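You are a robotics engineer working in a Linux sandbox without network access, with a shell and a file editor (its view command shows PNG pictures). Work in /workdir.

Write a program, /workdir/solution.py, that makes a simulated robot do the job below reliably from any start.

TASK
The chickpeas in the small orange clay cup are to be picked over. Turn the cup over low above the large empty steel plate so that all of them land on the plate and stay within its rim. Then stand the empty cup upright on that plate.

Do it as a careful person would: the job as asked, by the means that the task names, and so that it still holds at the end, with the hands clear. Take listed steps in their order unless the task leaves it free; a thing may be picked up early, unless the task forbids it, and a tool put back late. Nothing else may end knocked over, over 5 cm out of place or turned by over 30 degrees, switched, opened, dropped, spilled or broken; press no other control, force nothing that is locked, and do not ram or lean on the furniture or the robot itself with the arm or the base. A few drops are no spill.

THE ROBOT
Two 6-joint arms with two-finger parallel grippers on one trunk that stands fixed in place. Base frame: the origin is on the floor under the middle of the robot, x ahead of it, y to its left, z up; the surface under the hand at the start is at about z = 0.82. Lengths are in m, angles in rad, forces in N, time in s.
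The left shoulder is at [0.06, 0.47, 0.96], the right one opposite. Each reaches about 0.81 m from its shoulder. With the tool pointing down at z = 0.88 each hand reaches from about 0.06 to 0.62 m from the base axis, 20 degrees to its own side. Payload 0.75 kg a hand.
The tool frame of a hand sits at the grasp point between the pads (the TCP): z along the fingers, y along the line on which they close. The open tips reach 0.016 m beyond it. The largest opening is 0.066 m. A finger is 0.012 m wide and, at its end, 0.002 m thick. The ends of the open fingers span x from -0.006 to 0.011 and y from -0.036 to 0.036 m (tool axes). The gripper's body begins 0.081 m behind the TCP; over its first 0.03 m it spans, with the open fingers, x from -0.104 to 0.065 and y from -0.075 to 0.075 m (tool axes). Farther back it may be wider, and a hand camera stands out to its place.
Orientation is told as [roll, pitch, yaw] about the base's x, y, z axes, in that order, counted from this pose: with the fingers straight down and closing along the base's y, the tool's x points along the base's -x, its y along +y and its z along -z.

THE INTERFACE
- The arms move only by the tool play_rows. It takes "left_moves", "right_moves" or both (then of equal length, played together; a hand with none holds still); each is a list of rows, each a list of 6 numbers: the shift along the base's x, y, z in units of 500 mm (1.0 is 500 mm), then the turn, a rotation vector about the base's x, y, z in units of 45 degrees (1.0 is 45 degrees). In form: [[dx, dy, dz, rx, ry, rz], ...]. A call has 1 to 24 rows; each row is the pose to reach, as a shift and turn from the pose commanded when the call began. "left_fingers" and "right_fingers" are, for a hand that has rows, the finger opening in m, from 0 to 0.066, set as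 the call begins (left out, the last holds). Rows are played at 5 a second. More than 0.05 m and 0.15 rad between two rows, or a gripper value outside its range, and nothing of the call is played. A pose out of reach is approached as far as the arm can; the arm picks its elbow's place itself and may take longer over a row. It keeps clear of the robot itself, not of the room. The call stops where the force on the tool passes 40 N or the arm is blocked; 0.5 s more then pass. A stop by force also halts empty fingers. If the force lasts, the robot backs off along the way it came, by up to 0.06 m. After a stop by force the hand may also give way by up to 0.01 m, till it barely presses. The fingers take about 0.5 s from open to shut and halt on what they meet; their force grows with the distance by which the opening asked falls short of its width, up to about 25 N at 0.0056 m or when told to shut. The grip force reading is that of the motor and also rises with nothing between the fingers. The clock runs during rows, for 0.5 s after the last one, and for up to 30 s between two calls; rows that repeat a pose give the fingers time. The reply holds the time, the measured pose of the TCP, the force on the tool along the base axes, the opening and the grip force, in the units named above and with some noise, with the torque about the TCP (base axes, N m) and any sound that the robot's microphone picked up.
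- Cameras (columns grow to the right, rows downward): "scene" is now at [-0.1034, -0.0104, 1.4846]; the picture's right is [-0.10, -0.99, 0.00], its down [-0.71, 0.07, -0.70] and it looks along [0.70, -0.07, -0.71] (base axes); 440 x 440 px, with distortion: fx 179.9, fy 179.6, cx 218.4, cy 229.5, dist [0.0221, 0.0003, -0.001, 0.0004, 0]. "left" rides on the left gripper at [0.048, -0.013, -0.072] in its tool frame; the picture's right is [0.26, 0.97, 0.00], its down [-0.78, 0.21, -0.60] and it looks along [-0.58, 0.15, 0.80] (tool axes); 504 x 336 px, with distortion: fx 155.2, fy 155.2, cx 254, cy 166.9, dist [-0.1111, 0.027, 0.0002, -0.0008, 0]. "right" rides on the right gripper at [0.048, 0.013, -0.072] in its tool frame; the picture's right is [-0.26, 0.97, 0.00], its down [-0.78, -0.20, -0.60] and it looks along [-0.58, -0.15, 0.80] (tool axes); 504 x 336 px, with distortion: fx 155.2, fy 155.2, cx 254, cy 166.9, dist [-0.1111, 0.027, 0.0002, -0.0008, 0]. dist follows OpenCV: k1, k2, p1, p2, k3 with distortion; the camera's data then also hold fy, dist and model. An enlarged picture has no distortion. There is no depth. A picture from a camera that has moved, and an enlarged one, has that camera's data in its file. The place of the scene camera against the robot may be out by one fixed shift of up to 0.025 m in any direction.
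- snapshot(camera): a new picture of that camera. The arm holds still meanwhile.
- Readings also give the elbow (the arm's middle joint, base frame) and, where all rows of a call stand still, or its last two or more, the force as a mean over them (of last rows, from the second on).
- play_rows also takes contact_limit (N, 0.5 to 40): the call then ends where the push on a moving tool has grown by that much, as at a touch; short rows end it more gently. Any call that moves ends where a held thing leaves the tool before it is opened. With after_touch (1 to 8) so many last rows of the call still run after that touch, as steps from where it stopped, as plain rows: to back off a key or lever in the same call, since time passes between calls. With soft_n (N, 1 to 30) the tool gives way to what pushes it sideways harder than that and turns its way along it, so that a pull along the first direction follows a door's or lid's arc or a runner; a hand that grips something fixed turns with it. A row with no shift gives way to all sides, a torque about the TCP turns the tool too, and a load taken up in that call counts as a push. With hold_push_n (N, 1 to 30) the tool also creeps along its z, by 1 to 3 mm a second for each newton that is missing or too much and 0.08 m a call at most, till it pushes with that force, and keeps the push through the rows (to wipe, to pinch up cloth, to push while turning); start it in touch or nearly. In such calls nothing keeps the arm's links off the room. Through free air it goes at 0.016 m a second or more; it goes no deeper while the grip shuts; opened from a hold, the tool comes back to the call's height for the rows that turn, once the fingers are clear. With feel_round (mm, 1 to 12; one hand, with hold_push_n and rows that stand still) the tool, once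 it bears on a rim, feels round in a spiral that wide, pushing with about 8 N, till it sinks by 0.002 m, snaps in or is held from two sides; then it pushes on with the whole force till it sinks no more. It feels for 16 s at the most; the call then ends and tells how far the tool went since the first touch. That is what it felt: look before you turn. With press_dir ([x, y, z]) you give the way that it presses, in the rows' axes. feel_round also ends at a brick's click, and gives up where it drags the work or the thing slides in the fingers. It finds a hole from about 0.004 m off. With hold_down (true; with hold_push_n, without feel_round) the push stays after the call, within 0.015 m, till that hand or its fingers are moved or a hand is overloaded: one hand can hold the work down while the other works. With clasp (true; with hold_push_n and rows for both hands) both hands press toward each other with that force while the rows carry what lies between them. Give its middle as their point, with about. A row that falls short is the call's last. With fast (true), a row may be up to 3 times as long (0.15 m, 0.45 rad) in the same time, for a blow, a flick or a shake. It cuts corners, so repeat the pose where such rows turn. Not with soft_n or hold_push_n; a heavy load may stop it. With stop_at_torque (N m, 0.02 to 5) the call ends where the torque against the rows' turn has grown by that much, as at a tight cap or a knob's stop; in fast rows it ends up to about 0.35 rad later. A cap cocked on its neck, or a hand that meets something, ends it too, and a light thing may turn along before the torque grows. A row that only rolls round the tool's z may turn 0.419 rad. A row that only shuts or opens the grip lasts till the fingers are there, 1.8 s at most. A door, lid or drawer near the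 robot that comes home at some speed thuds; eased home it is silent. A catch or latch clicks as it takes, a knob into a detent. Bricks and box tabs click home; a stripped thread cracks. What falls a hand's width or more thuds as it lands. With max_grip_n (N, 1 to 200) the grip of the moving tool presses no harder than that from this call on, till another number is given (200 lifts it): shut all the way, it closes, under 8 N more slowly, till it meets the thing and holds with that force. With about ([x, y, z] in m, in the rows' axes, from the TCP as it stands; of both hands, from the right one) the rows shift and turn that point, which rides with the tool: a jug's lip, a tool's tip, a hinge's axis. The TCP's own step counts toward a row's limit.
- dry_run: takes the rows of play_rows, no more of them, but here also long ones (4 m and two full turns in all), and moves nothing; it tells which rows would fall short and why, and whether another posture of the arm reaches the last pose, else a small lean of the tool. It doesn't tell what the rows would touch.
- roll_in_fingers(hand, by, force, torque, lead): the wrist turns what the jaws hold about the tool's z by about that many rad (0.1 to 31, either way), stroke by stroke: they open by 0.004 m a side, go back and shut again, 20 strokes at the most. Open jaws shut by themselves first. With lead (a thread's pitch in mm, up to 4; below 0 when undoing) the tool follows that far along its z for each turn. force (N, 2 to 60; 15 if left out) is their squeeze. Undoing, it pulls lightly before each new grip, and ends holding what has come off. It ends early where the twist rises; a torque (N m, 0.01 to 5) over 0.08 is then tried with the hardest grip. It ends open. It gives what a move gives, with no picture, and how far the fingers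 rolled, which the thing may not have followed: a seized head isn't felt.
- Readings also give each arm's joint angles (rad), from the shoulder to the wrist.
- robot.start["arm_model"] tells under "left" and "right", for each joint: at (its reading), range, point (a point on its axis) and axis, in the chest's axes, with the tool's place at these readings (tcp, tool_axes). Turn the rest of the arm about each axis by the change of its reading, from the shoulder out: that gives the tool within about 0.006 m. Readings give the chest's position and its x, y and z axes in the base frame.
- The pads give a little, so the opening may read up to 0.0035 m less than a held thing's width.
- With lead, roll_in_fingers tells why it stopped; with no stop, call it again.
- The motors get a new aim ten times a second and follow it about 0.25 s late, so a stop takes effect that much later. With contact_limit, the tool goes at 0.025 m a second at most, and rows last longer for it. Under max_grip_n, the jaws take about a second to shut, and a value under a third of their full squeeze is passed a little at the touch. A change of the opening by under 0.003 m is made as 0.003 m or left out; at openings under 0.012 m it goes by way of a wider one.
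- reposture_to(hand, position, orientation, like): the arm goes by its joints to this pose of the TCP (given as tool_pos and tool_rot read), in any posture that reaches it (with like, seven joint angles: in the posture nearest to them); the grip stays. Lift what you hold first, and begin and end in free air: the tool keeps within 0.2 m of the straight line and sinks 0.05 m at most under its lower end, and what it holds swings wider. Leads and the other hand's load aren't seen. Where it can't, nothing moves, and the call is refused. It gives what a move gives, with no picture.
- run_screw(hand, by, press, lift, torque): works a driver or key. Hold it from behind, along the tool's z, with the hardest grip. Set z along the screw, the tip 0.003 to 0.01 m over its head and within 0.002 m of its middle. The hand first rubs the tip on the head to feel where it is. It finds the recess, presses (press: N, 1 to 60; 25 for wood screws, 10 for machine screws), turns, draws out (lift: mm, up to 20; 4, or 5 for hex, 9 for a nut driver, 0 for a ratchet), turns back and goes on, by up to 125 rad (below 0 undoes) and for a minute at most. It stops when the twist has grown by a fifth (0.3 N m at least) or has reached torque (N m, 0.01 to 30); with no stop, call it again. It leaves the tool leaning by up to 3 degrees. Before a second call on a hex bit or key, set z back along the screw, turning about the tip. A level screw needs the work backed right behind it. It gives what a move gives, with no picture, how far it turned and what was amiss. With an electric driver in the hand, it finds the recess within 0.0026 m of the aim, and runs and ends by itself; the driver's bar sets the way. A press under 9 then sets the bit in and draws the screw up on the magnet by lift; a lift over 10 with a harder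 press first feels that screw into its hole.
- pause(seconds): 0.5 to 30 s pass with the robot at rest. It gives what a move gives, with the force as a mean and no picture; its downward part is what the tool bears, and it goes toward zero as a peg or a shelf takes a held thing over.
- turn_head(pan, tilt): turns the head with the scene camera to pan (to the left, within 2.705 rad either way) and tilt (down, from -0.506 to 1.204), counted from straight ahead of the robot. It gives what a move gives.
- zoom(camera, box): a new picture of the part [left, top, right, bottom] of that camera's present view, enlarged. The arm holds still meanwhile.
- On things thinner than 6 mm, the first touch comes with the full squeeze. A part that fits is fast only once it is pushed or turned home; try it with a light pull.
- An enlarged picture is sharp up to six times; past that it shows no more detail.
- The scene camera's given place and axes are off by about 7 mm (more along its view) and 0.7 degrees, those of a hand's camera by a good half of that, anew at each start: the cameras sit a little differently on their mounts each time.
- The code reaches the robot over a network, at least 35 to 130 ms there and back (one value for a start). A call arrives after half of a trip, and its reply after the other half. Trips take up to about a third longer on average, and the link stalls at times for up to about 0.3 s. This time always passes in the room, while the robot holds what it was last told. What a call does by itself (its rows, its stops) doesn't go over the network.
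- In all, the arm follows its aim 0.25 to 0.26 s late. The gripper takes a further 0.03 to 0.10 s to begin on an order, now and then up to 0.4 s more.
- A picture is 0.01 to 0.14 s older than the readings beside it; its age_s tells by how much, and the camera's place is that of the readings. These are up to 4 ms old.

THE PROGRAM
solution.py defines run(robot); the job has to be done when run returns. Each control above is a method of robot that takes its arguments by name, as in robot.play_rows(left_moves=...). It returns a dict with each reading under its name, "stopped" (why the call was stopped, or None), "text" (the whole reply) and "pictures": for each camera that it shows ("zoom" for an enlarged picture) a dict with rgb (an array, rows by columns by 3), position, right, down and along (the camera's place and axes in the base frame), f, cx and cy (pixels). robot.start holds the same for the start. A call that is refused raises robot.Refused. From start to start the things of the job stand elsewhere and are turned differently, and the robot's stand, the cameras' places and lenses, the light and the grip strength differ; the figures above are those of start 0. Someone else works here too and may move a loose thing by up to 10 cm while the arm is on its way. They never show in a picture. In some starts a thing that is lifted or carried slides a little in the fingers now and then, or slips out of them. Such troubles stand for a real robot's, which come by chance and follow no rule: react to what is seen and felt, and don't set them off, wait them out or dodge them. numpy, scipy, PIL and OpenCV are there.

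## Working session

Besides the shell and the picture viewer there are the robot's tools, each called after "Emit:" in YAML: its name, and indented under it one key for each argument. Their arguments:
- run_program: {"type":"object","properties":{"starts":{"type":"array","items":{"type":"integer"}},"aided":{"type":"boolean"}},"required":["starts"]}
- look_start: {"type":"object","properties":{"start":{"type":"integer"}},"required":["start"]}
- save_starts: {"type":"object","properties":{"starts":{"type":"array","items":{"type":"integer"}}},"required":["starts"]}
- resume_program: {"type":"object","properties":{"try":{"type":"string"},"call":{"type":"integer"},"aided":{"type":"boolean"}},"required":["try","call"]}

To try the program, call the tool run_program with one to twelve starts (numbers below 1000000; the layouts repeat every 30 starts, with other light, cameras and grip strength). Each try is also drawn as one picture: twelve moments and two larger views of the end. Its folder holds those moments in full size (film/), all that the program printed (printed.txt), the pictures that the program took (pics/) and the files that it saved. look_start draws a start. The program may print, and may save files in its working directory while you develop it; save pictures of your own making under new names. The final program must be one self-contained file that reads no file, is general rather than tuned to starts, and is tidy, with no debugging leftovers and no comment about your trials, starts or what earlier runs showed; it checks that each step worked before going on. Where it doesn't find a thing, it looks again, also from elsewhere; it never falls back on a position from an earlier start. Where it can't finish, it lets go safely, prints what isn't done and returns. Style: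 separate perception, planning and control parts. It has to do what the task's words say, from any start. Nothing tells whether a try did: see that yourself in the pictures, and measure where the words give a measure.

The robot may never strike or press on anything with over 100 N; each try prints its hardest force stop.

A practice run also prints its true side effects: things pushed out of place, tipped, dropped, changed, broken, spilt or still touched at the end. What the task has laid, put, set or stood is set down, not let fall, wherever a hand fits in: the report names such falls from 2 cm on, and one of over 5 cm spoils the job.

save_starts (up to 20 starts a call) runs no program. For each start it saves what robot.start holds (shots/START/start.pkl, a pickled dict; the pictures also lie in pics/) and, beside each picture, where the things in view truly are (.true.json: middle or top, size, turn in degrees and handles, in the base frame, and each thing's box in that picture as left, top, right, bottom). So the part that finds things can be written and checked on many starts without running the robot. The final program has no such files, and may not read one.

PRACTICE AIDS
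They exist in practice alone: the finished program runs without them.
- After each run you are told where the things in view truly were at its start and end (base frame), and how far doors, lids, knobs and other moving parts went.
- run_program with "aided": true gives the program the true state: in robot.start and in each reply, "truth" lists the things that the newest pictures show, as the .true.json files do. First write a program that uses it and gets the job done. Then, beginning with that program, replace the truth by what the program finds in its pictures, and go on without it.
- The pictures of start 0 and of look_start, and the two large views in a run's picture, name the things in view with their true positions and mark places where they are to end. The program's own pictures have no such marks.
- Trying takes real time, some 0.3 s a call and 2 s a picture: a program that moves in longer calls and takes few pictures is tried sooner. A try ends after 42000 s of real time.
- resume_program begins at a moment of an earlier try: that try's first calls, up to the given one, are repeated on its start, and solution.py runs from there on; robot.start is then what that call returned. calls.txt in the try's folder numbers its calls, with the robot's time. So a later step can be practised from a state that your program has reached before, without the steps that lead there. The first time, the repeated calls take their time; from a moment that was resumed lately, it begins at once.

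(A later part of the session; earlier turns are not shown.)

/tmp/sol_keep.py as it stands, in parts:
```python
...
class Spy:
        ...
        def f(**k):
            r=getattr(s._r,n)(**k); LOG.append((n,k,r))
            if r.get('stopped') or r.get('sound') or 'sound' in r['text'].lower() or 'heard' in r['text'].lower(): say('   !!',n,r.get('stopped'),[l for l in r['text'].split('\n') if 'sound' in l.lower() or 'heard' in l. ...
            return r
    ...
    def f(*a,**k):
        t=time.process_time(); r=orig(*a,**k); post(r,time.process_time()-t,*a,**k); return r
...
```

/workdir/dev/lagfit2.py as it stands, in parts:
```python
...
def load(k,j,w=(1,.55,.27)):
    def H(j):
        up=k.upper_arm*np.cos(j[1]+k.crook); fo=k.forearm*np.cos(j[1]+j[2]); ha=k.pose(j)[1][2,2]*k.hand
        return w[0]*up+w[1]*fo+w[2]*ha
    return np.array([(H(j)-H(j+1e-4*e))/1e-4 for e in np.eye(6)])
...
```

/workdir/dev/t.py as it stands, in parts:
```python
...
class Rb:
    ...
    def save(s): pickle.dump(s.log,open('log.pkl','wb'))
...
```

```bash
cd /workdir; ls runs/044_start21/pics | tail -16; tail -16 runs/044_start21/calls.txt; cat dev/ends.py; cat dev/replay.py | head -30
```

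```text
117_zoom.json
117_zoom.png
121_scene.json
121_scene.png
122_zoom.json
122_zoom.png
123_zoom.json
123_zoom.png
124_zoom.json
124_zoom.png
125_zoom.json
125_zoom.png
126_zoom.json
126_zoom.png
127_zoom.json
127_zoom.png
93 126.8 s play_rows
94 126.8 s zoom
95 131.3 s play_rows
96 135.3 s play_rows
97 135.4 s zoom
98 135.8 s zoom
99 137.7 s play_rows
100 140.2 s reposture_to
101 141.3 s turn_head
102 141.3 s snapshot
103 141.4 s zoom
104 142.3 s zoom
105 143.2 s zoom
106 143.5 s zoom
107 143.6 s zoom
108 144.5 s zoom
"""ends.py cols width RUN... : last head close-up of the plate in each try"""
import sys,glob,pickle; sys.path.insert(0,'dev')
from lk import *
ims=[]
for run in sys.argv[3:]:
    for f in sorted(glob.glob(f'runs/{run}_start*/log.pkl')):
        LOG,F=pickle.load(open(f,'rb')); s=f.split('start')[1].split('/')[0]
        z=[i for i,(n,k,r) in enumerate(LOG) if n=='zoom' and k['camera']=='scene']
        im=np.array(image(LOG,[],z[-1],'')); h,w=im.shape[:2]; im=Image.fromarray(im[int(h*.17):int(h*.83),int(w*.17):int(w*.83)]); ImageDraw.Draw(im).text((3,3),s,fill=(255,255,0)); ims.append(im)
mont(ims,'pics/a.png',int(sys.argv[1]),int(sys.argv[2]))
"""replay(run,start,upto) -> (namespace, job): re-runs that try's solution.py on its logged replies up to call `upto`."""
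import pickle,numpy as np
class Stop(BaseException): pass
def replay(run,s,upto,src=None,patch=None):
    LOG,F=pickle.load(open(f'/workdir/runs/{run}_start{s}/log.pkl','rb'))
    code=open(src or f'/workdir/runs/{run}_start{s}/solution.py').read().split('# ---- development logging')[0]
    import sys,types; m=types.ModuleType('sol'); sys.modules['sol']=m; ns=m.__dict__; exec(code,ns)
    if patch: patch(ns)
    class R:
        start=LOG[0][2]; i=0
        class Refused(Exception): pass
        def __getattr__(self,n):
            def f(**k):
                R.i+=1
                if R.i>upto or R.i>=len(LOG): raise Stop
                assert LOG[R.i][0]==n,(R.i,n,LOG[R.i][0]); return LOG[R.i][2]
            return f
    job=ns['Job'](R())
    try: job.do()
    except Stop: pass
    return ns,job
```

View /workdir/runs/044_start20/film.png

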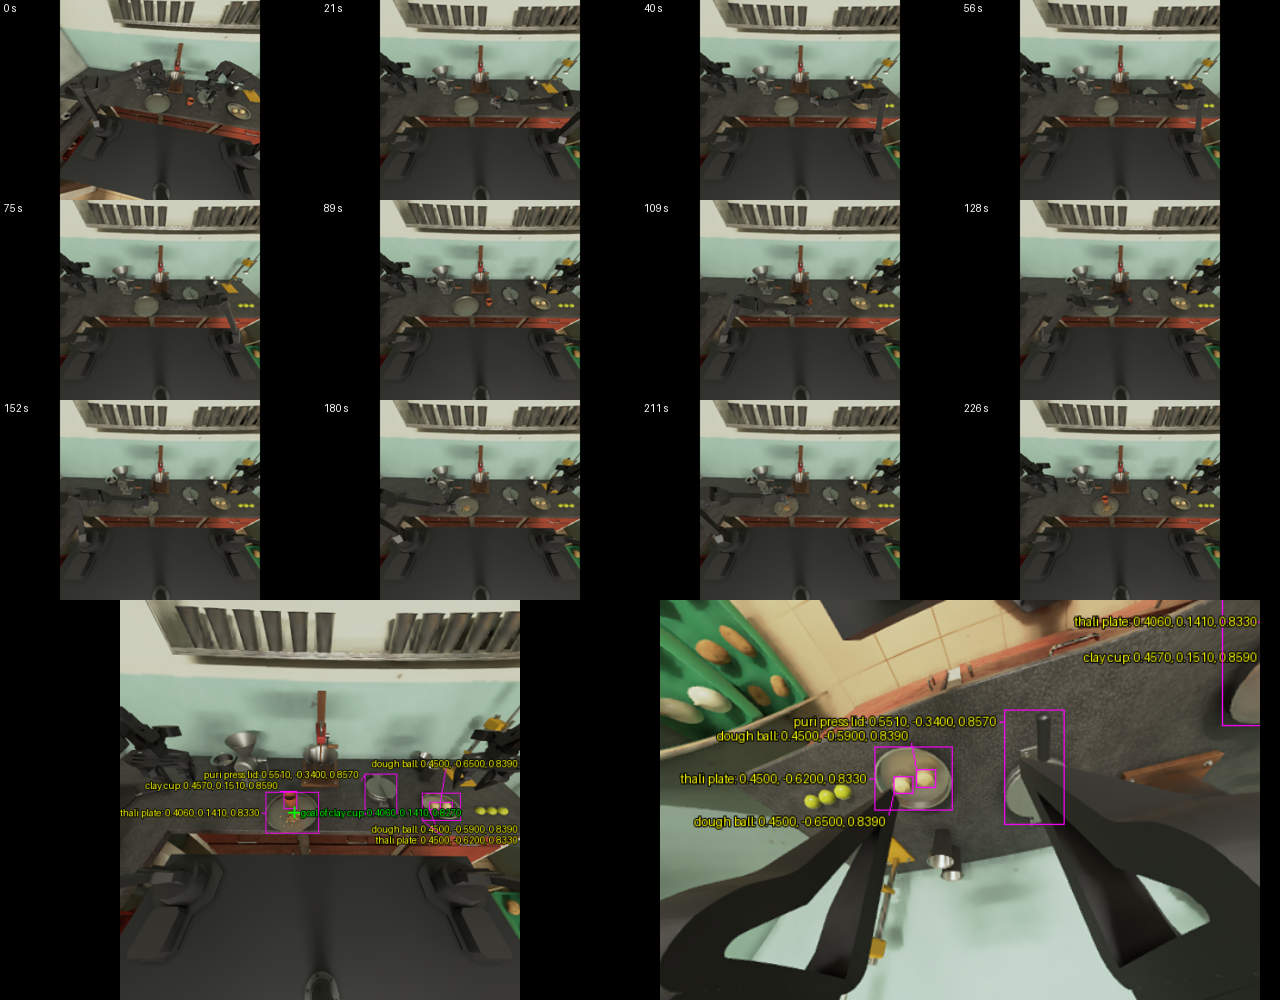

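```bash
cd /workdir; cat > dev/final_look.py <<'E'
"""final_look.py RUN: last plate close-up and the look into the cup of each try (no log needed)"""
import sys,glob,json
from PIL import Image, ImageDraw
tiles=[]
for d in sorted(glob.glob(f'runs/{sys.argv[1]}_start*')):
    z=sorted(glob.glob(d+'/pics/*_zoom.png'))
    low=[f for f in z if json.load(open(f[:-3]+'json'))['position'][2]<1.3]
    a=Image.open(z[-1]).convert('RGB'); w,h=a.size
    a=a.crop((int(w*.1),int(h*.12),int(w*.9),int(h*.78))).resize((330,272))
    b=Image.open(low[-1]).convert('RGB').resize((330,220))
    t=Image.new('RGB',(330,492)); t.paste(a,(0,0)); t.paste(b,(0,272)); ImageDraw.Draw(t).text((3,3),d.split('start')[1],fill=(255,255,0)); tiles.append(t)
o=Image.new('RGB',(330*5,492*((len(tiles)+4)//5)))
for i,t in enumerate(tiles): o.paste(t,(330*(i%5),492*(i//5)))
o.save('pics/a.png')
E
python dev/final_look.py 044
```

```text
(no output)
```

View /workdir/pics/a.png

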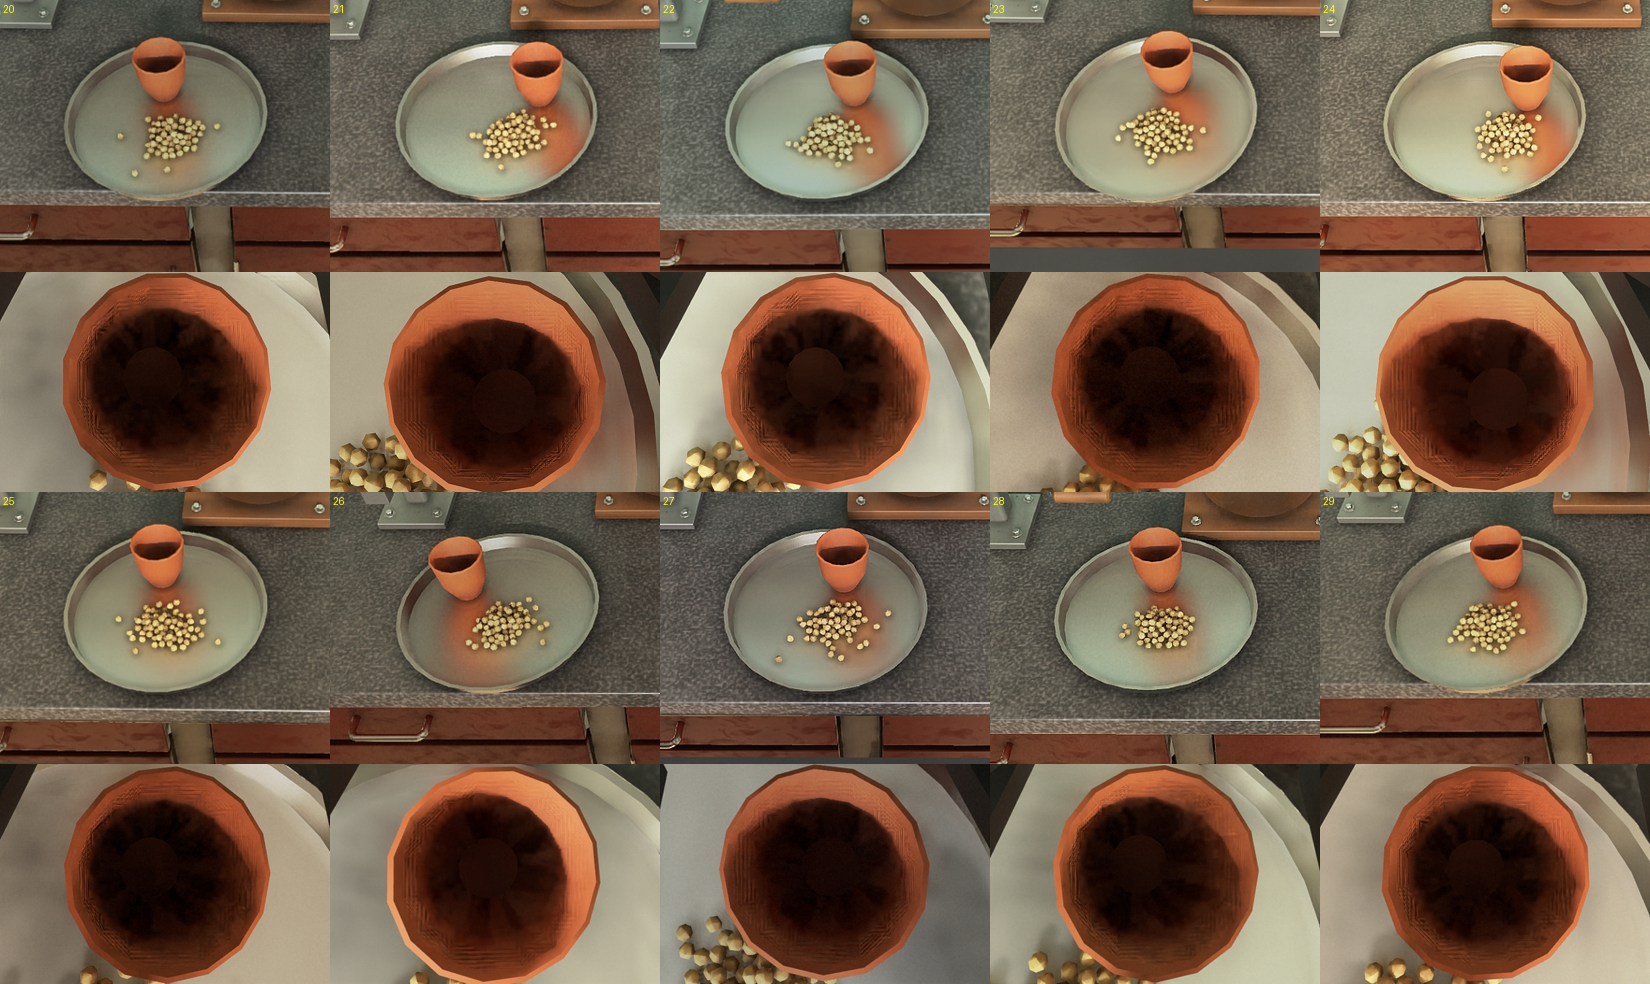

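```bash
cd /workdir; md5sum solution.py runs/044_start2[09]/solution.py
```

```text
f90aba34d96d07386212cd704d33ea1c  solution.py
f90aba34d96d07386212cd704d33ea1c  runs/044_start20/solution.py
f90aba34d96d07386212cd704d33ea1c  runs/044_start29/solution.py
```

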